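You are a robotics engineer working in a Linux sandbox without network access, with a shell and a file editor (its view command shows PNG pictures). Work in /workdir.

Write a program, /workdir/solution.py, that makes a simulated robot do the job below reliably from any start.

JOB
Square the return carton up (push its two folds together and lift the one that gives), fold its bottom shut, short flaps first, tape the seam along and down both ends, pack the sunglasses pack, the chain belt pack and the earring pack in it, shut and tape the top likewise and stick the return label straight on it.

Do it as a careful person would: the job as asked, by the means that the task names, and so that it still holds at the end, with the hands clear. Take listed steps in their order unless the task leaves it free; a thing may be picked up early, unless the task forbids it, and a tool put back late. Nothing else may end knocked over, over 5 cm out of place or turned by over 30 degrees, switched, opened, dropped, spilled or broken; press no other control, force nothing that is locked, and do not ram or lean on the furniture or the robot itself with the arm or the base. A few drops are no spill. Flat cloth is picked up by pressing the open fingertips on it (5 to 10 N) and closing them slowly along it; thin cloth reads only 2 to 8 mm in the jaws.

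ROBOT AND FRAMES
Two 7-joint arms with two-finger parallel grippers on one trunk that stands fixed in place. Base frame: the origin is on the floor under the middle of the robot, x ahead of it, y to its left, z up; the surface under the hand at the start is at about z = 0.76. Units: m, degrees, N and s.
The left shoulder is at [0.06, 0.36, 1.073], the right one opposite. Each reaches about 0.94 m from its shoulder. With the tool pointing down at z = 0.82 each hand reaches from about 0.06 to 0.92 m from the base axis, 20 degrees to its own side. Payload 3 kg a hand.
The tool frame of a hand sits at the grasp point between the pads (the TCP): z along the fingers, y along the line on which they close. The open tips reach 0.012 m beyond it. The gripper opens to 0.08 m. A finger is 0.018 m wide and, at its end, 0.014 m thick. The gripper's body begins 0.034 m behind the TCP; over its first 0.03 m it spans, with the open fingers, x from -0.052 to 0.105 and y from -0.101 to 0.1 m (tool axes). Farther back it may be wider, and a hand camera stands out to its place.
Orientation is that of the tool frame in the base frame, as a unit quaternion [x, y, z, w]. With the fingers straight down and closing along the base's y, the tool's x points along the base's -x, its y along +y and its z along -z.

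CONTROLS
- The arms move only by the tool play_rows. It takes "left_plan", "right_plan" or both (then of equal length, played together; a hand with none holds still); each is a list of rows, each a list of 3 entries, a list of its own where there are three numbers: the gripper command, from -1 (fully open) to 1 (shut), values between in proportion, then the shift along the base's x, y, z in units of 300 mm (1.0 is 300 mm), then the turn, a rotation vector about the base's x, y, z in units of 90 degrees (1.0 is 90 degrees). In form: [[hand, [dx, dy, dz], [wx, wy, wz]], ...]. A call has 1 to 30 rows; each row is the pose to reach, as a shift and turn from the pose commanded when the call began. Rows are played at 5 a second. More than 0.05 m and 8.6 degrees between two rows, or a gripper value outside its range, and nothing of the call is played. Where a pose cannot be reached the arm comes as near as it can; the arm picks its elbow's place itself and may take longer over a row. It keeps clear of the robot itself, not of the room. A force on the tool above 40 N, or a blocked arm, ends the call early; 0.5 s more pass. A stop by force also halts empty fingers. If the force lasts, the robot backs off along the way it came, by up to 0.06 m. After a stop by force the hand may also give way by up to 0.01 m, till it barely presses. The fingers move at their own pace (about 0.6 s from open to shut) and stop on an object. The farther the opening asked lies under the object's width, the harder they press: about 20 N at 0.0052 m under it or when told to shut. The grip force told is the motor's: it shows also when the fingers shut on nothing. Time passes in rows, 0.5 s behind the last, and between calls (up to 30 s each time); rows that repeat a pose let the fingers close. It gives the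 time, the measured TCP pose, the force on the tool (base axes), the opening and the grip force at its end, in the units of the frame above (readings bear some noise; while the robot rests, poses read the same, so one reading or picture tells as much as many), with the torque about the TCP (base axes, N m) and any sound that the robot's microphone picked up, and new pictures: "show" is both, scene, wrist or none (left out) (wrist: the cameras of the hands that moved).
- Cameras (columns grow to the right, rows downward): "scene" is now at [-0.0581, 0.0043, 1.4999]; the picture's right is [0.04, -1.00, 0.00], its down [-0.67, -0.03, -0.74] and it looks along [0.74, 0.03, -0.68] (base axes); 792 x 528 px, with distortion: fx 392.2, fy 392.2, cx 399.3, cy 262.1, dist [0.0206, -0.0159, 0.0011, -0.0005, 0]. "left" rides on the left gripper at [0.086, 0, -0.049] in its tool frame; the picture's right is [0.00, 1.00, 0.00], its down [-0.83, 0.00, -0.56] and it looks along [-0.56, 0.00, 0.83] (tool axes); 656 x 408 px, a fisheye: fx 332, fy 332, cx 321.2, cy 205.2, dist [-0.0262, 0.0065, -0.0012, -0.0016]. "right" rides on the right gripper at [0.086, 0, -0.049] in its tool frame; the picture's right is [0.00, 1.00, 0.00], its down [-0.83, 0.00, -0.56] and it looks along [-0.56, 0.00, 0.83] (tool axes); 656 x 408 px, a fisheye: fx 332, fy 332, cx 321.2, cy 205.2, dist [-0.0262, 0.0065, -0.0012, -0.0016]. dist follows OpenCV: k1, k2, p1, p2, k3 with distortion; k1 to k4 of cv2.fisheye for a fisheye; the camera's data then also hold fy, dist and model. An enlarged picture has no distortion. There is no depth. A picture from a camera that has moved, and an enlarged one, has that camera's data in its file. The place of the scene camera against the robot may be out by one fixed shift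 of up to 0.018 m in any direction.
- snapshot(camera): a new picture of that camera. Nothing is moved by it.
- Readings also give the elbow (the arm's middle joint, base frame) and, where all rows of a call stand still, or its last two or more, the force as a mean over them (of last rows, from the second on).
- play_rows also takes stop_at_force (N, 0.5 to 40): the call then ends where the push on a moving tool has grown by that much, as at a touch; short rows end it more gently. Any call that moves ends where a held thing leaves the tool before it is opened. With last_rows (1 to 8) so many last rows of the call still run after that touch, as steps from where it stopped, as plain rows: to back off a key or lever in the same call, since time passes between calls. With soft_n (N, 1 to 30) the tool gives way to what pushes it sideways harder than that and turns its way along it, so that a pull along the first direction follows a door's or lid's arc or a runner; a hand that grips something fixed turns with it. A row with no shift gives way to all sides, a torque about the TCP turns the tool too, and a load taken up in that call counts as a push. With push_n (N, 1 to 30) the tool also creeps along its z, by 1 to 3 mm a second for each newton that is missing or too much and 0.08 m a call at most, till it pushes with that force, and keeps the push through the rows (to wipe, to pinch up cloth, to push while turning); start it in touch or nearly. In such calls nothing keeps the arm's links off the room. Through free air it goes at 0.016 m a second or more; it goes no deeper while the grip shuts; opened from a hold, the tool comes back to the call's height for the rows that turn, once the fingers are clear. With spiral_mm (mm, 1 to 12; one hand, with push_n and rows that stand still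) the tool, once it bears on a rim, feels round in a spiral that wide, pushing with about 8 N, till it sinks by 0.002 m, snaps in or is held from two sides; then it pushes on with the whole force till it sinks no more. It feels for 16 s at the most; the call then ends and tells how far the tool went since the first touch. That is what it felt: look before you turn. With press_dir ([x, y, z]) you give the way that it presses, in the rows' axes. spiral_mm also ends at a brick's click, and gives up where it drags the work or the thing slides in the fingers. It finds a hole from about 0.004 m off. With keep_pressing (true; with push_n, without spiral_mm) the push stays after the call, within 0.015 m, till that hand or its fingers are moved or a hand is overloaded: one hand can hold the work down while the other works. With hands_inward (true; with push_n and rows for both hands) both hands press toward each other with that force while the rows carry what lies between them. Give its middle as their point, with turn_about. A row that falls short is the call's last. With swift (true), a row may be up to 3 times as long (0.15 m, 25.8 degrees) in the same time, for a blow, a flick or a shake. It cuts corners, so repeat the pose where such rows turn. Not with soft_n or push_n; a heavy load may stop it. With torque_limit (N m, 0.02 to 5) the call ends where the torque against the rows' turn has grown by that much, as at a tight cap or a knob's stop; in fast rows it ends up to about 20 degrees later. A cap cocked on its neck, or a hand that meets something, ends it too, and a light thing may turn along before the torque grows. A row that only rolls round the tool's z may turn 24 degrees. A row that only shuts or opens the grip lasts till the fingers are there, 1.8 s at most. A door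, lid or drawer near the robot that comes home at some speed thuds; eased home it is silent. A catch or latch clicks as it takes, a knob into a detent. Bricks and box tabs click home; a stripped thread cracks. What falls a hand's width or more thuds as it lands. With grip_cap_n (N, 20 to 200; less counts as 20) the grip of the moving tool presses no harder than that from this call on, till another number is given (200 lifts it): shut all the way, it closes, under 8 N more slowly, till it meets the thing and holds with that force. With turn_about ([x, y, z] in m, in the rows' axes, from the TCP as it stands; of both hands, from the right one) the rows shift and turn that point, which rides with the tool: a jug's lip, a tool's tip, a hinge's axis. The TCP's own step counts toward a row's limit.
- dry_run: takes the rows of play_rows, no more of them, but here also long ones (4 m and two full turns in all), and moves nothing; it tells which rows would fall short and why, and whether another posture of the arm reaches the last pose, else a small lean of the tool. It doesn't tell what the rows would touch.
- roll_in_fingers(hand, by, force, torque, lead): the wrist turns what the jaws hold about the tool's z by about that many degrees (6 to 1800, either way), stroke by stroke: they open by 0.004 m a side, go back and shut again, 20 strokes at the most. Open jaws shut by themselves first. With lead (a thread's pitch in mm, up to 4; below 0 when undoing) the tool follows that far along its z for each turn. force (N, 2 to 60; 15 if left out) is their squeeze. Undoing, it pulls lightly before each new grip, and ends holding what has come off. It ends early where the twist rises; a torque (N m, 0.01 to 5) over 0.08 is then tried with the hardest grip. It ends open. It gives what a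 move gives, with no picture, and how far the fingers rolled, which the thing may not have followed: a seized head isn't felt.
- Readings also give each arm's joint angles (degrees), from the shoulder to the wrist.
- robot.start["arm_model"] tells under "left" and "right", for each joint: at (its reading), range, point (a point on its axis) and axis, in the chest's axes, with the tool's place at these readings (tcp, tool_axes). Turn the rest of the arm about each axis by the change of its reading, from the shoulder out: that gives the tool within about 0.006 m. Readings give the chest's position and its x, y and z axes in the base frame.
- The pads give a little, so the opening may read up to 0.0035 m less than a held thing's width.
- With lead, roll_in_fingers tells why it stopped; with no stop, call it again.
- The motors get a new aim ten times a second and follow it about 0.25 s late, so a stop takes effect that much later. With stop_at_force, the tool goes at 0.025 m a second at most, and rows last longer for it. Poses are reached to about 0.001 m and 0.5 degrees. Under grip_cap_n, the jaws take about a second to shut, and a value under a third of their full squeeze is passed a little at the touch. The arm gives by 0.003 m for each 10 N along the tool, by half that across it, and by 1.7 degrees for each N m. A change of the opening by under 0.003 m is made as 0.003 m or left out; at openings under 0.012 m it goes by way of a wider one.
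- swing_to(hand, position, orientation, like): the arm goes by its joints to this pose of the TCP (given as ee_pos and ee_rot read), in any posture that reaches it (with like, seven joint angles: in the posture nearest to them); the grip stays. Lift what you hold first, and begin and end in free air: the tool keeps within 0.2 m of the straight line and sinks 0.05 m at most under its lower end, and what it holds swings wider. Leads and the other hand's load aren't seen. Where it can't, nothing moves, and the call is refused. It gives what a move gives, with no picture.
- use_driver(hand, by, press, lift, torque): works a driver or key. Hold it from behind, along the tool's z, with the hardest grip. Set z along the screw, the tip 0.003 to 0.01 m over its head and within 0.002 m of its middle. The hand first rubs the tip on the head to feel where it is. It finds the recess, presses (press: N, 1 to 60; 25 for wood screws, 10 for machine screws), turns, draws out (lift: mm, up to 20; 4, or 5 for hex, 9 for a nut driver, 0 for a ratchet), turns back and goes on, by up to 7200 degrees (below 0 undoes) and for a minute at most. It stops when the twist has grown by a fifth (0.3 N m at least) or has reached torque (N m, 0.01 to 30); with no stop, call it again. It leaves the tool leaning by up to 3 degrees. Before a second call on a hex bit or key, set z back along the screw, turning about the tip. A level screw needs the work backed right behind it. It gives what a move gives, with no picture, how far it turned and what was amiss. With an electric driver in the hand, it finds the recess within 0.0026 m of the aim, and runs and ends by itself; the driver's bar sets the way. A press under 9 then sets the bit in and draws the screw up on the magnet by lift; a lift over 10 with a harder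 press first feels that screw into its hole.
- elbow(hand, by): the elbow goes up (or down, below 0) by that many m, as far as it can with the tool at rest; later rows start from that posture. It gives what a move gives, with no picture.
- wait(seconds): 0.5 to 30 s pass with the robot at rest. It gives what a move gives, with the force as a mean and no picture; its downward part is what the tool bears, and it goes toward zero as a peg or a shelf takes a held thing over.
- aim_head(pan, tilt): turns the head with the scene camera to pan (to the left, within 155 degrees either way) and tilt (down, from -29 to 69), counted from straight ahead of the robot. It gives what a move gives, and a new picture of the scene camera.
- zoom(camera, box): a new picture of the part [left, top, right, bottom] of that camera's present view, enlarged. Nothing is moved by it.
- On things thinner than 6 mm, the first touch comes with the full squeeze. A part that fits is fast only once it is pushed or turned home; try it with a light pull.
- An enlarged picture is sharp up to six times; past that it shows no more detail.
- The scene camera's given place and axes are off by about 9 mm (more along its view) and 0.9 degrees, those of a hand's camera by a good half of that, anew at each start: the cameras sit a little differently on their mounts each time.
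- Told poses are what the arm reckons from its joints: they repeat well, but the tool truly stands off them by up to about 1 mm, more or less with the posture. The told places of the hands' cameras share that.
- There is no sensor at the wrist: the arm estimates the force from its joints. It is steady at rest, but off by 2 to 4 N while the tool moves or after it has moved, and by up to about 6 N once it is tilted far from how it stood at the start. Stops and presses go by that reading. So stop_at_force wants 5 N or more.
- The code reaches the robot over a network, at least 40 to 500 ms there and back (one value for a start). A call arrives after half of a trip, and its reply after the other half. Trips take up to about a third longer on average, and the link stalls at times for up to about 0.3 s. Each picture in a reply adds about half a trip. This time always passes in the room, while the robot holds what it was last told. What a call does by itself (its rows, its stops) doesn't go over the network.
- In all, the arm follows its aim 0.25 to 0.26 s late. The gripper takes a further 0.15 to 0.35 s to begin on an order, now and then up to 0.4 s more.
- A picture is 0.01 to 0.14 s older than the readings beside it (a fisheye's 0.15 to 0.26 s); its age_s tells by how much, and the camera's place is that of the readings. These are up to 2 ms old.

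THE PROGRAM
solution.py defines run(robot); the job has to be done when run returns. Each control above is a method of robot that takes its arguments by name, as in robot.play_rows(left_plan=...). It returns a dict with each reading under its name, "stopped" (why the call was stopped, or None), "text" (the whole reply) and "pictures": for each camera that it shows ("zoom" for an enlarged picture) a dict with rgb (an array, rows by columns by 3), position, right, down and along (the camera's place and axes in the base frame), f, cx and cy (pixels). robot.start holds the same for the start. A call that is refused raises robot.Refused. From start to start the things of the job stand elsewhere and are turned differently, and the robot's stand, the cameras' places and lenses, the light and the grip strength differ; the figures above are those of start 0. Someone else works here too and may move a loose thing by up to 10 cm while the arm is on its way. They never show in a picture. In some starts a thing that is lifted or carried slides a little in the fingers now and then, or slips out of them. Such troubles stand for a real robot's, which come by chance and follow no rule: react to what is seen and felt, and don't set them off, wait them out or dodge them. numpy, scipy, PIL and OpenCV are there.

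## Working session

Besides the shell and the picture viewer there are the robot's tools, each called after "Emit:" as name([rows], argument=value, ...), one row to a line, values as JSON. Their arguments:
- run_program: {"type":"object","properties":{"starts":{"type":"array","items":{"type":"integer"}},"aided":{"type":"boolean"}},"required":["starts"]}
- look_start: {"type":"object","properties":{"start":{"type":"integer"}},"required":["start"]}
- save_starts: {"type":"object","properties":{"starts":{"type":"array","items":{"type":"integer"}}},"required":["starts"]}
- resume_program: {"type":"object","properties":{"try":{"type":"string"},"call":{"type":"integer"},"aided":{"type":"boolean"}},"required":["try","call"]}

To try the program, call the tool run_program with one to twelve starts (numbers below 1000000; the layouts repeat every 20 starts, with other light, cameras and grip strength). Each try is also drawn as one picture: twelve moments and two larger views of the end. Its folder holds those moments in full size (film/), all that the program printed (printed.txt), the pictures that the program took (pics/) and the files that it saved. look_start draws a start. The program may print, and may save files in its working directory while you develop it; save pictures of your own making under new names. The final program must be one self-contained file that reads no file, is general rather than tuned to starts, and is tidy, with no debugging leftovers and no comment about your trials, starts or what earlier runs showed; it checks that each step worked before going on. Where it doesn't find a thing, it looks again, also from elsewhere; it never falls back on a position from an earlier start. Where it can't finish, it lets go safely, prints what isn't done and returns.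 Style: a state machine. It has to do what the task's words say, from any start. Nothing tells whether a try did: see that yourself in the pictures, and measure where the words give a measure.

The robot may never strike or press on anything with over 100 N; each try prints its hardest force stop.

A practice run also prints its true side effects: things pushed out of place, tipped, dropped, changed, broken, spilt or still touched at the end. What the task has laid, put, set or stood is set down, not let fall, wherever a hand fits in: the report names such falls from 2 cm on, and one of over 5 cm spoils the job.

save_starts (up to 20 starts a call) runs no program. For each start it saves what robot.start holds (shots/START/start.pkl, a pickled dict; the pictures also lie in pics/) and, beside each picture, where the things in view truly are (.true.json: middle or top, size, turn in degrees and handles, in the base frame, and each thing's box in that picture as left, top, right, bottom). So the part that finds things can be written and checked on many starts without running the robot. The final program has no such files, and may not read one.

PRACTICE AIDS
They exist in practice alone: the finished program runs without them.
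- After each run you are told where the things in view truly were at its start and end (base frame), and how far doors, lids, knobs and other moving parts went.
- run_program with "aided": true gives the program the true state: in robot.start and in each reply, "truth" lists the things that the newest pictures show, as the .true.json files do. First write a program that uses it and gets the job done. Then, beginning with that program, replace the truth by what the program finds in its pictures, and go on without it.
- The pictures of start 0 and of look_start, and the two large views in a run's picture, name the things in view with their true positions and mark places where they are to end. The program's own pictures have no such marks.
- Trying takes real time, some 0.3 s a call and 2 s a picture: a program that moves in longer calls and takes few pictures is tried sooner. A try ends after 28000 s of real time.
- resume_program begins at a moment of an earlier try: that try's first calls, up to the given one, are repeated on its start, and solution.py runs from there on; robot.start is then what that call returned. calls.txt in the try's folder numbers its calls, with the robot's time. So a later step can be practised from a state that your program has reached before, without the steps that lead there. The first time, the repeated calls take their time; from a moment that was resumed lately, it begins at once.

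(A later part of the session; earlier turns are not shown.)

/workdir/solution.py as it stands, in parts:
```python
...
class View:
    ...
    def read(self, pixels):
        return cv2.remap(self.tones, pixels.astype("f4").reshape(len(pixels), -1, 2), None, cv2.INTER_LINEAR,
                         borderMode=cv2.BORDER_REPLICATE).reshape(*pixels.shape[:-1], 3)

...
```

View /tmp/sheets/label.png

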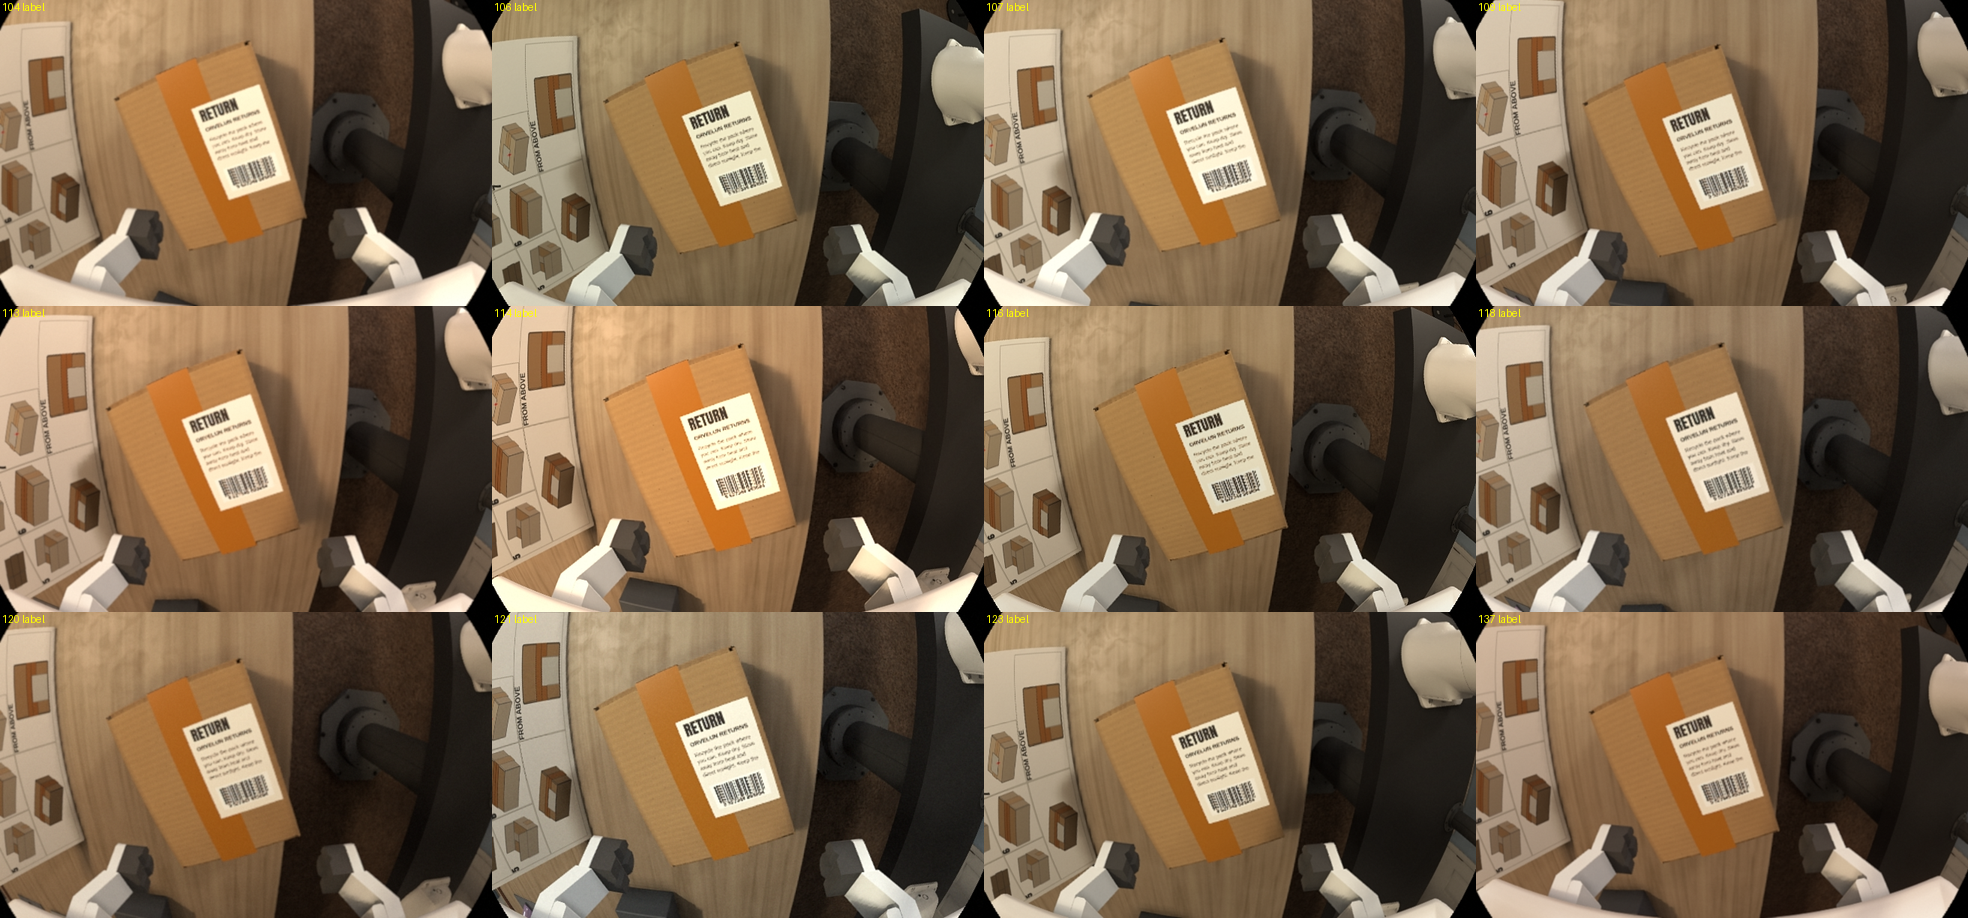

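View /tmp/sheets/inside.png

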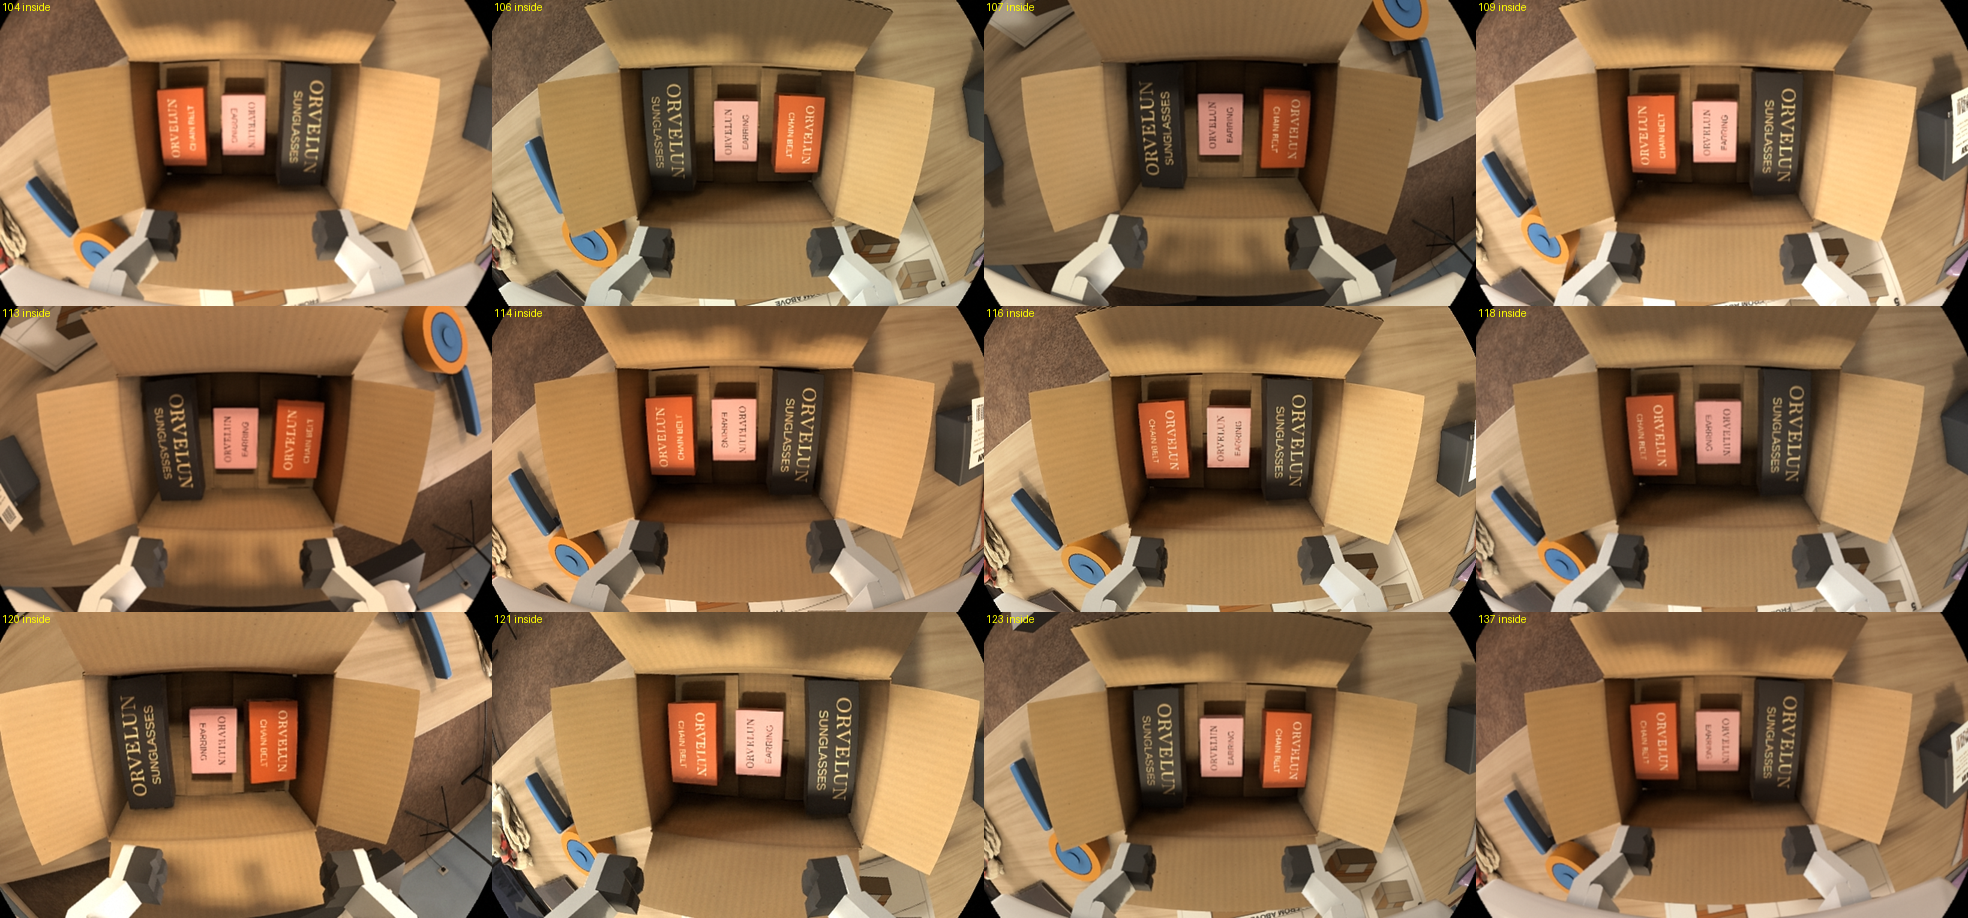

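View /tmp/sheets/tape1.png

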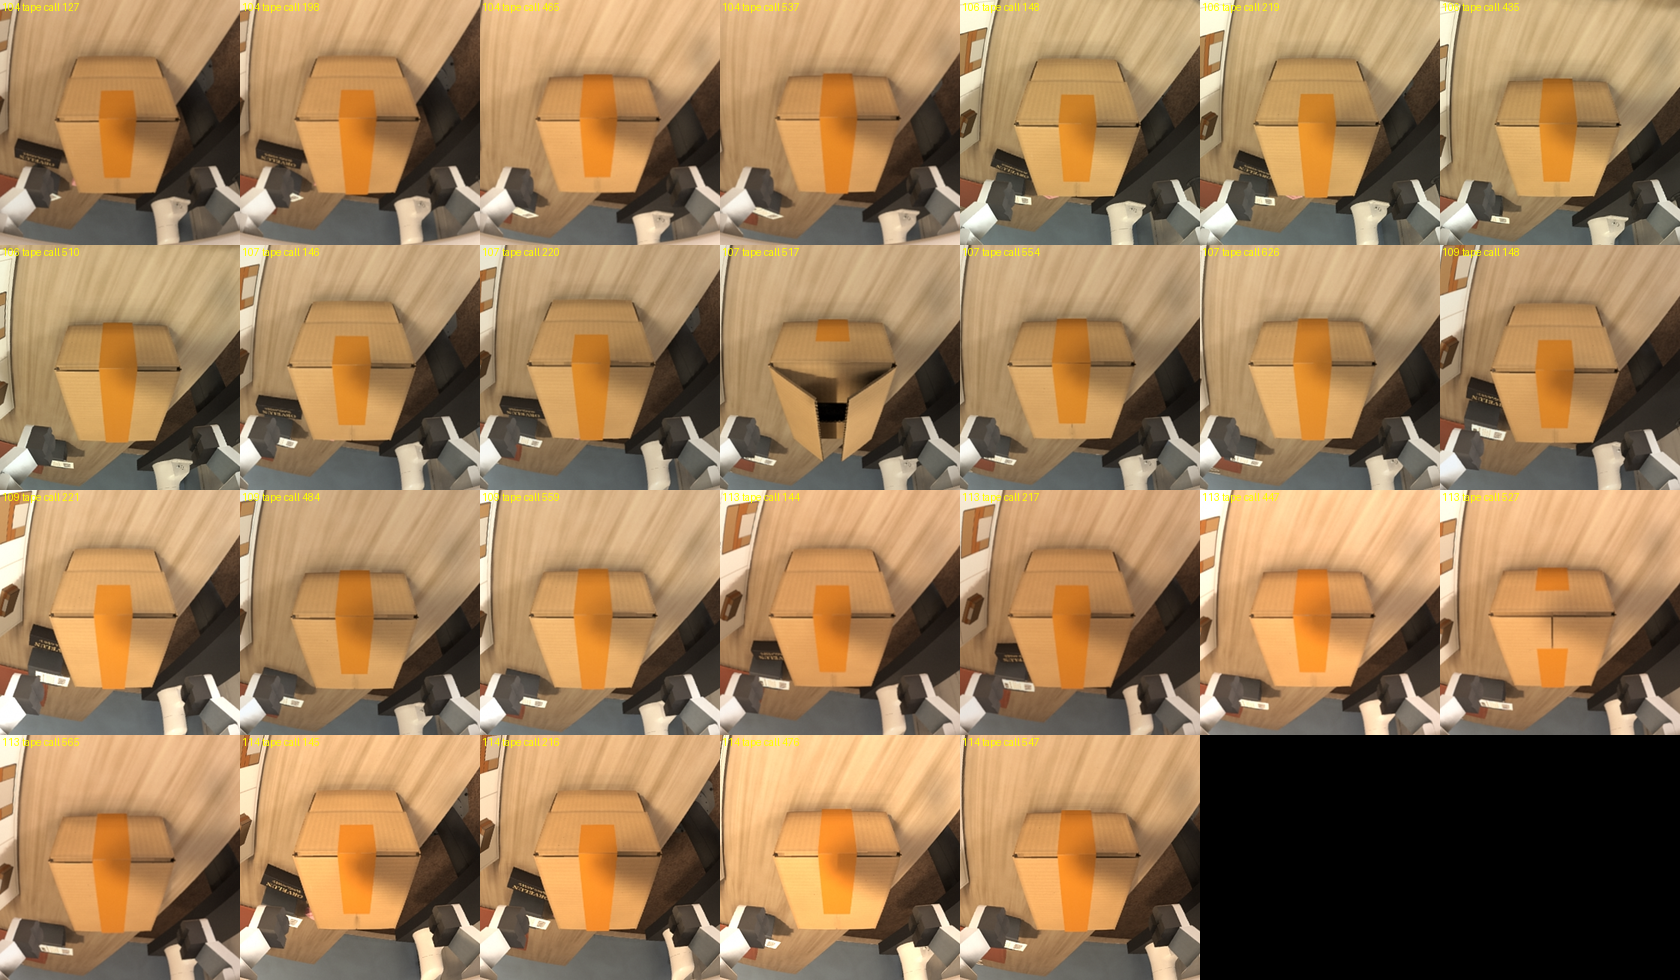

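View /tmp/sheets/tape2.png

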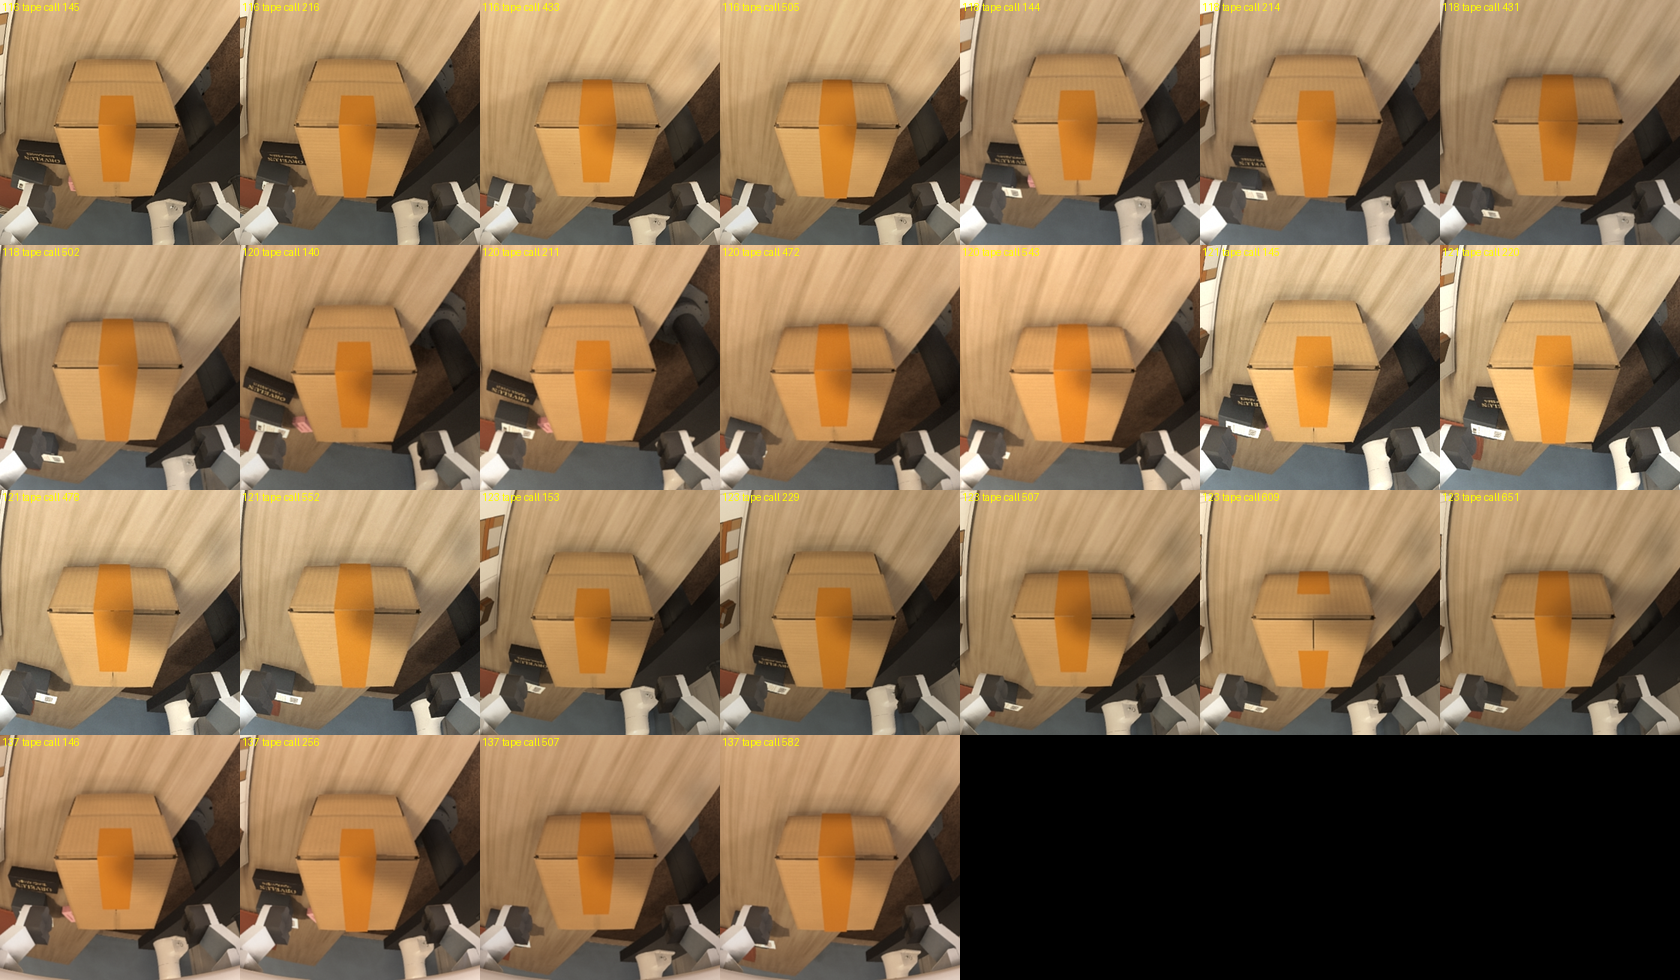

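View /workdir/runs/068_start123/film.png

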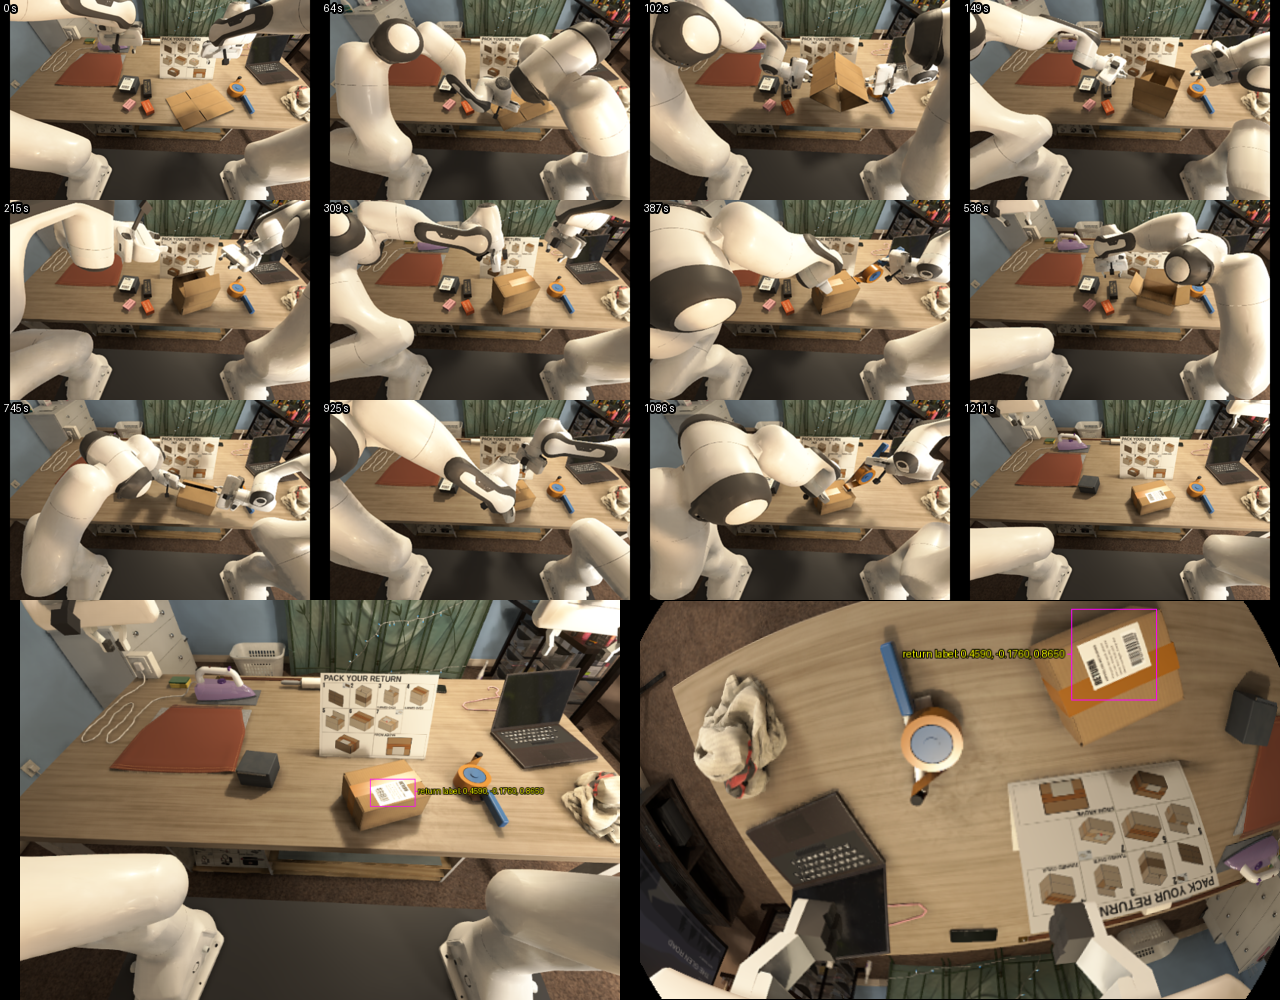

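View /workdir/runs/068_start107/film.png

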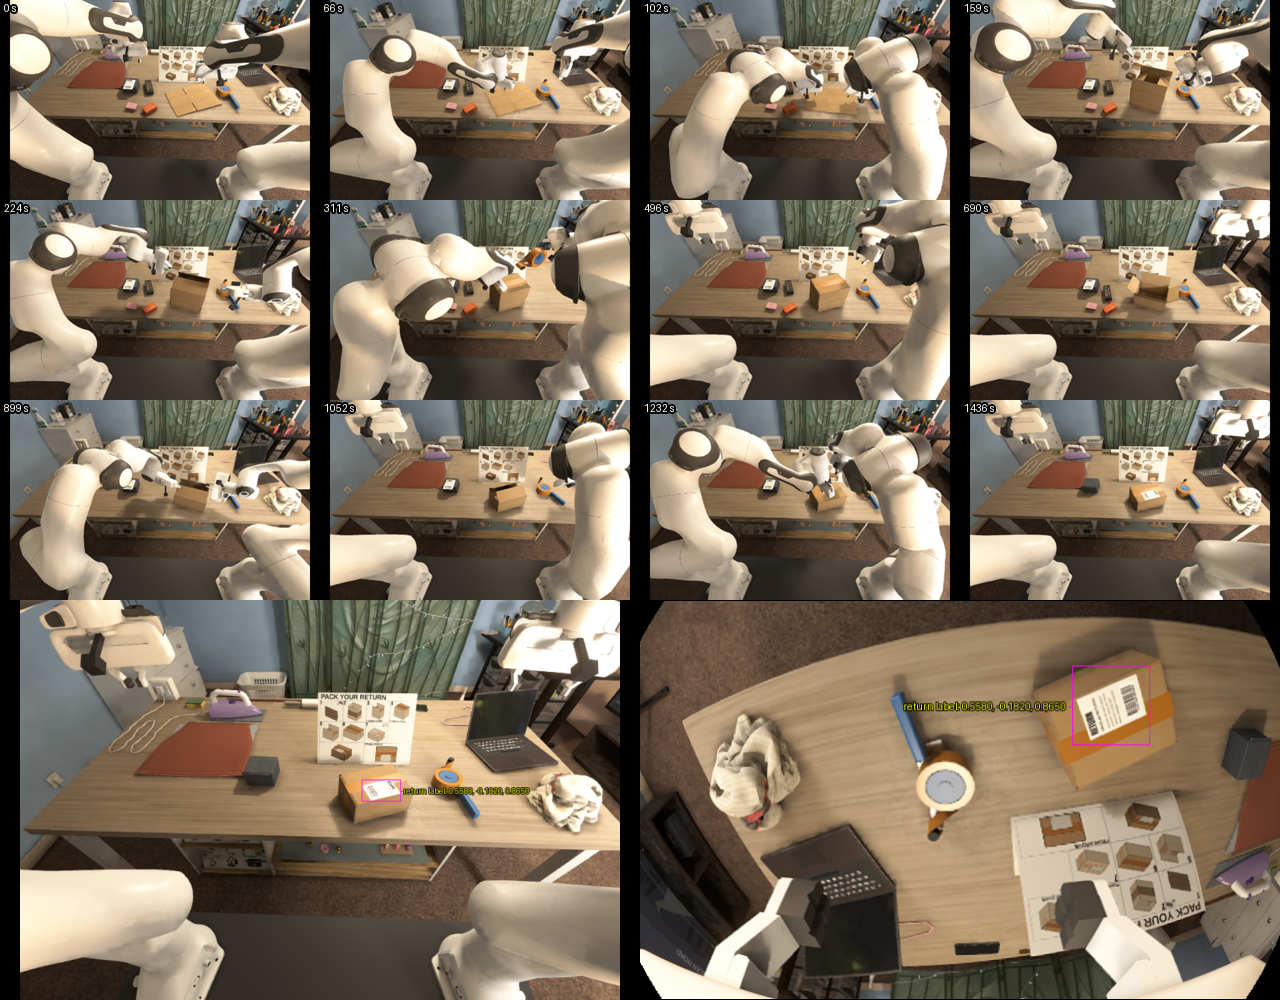

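```bash
cd /workdir && for d in runs/068_*; do s=${d##*start}; echo "$s: tried before in: $(ls -d runs/*_start$s runs/*_start${s}_* 2>/dev/null | grep -v 068_ | tr '\n' ' ') | same file: $(cmp -s $d/solution.py solution.py && echo yes)"; sed 's/^/    /' $d/printed.txt; done; echo ---; grep -n -i -E "truth|open\(|pickle|imwrite|\.save\(|debug|trial|start ?[0-9]|TODO|XXX|earlier run" solution.py; echo ---; grep -n "print(" solution.py; python3 -c "import ast;ast.parse(open('solution.py').read())" && sed -n 1,40p solution.py; python3 -m pyflakes solution.py 2>&1 | head
```

```text
104: tried before in:  | same file: yes
    Trouble in pack: the chain belt is not in the fingers
106: tried before in:  | same file: yes
107: tried before in:  | same file: yes
    Trouble in pack: the sunglasses is not in the fingers
    Trouble in run_gun: stopped in row 8 (right hand): the held thing left the tool; the commanded pose is now the measured one
109: tried before in:  | same file: yes
113: tried before in:  | same file: yes
    Trouble in run_gun: stopped in row 4 (right hand): the held thing left the tool; the commanded pose is now the measured one
114: tried before in:  | same file: yes
116: tried before in:  | same file: yes
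118: tried before in:  | same file: yes
120: tried before in:  | same file: yes
121: tried before in:  | same file: yes
123: tried before in:  | same file: yes
    Trouble in pack: stopped in row 4 (right hand): the held thing left the tool; the commanded pose is now the measured one
    Trouble in run_gun: stopped in row 8 (right hand): the held thing left the tool; the commanded pose is now the measured one
137: tried before in:  | same file: yes
    Trouble in run_gun: stopped (right hand): the held thing left the tool; the commanded pose is now the measured one
---
447:                trial = np.clip(stops + step, *(chain.limits + [0.1, -0.1]).T)
448:                if miss(trial) > best + 0.0005:
449:                    best, stops = miss(trial), trial
918:        trials = [self.moved([*middle, self.values[2] + a]) for middle in middles for a in turns]
919:        places = np.concatenate([trial.values[:3] + shifts @ np.eye(2, 3) for trial in trials])
920:        worth = np.concatenate([trial.worth(views, blocks, 0.7 * step, shifts).prod(0) for trial in trials])
1217:        self.todo = ["square the carton up", "fold the bottom shut", "tape the bottom", *(f"pack the {name}" for name in PACKS),
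1233:        self.todo = [other for other in self.todo if other != step]
1392:        print("Not done:", "; ".join(self.todo))
1730:        self.todo.append("put the tape gun back")
1951:        return "give_up" if self.todo else None
---
1392:        print("Not done:", "; ".join(self.todo))
1962:            print(f"Trouble in {state}: {trouble}")
"""Sets a flat return carton up, tapes its bottom, packs it, tapes its top and labels it.

The job is a state machine (class Job, stepped by run):

    survey > make_room > square > check_square
    > bottom: fold_short > fold_long > align > (hold_shut > run_gun > check_gun > check_tape > turn_round) for each end
    > flip > check_flip > spread > pack > top: as the bottom
    > peel > stick > check_label

A step that fails leads to review, which lets go, finds all things anew and takes the step up again. A state that
keeps coming back leads to give_up. Lengths are in metres and angles in degrees; only postures are in radians.
"""
import collections
import contextlib
import copy
import functools
import itertools
import math

import cv2
import numpy as np
from scipy.spatial.transform import Rotation as Rot

X, Y, Z = np.eye(3)
SIDES = ("left", "right")
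TABLE = 0.76
PATIENCE = 10


# Geometry

def sin(degrees):
    return math.sin(math.radians(degrees))


def cos(degrees):
    return math.cos(math.radians(degrees))


def unit(v):
python3.13: No module named pyflakes
```

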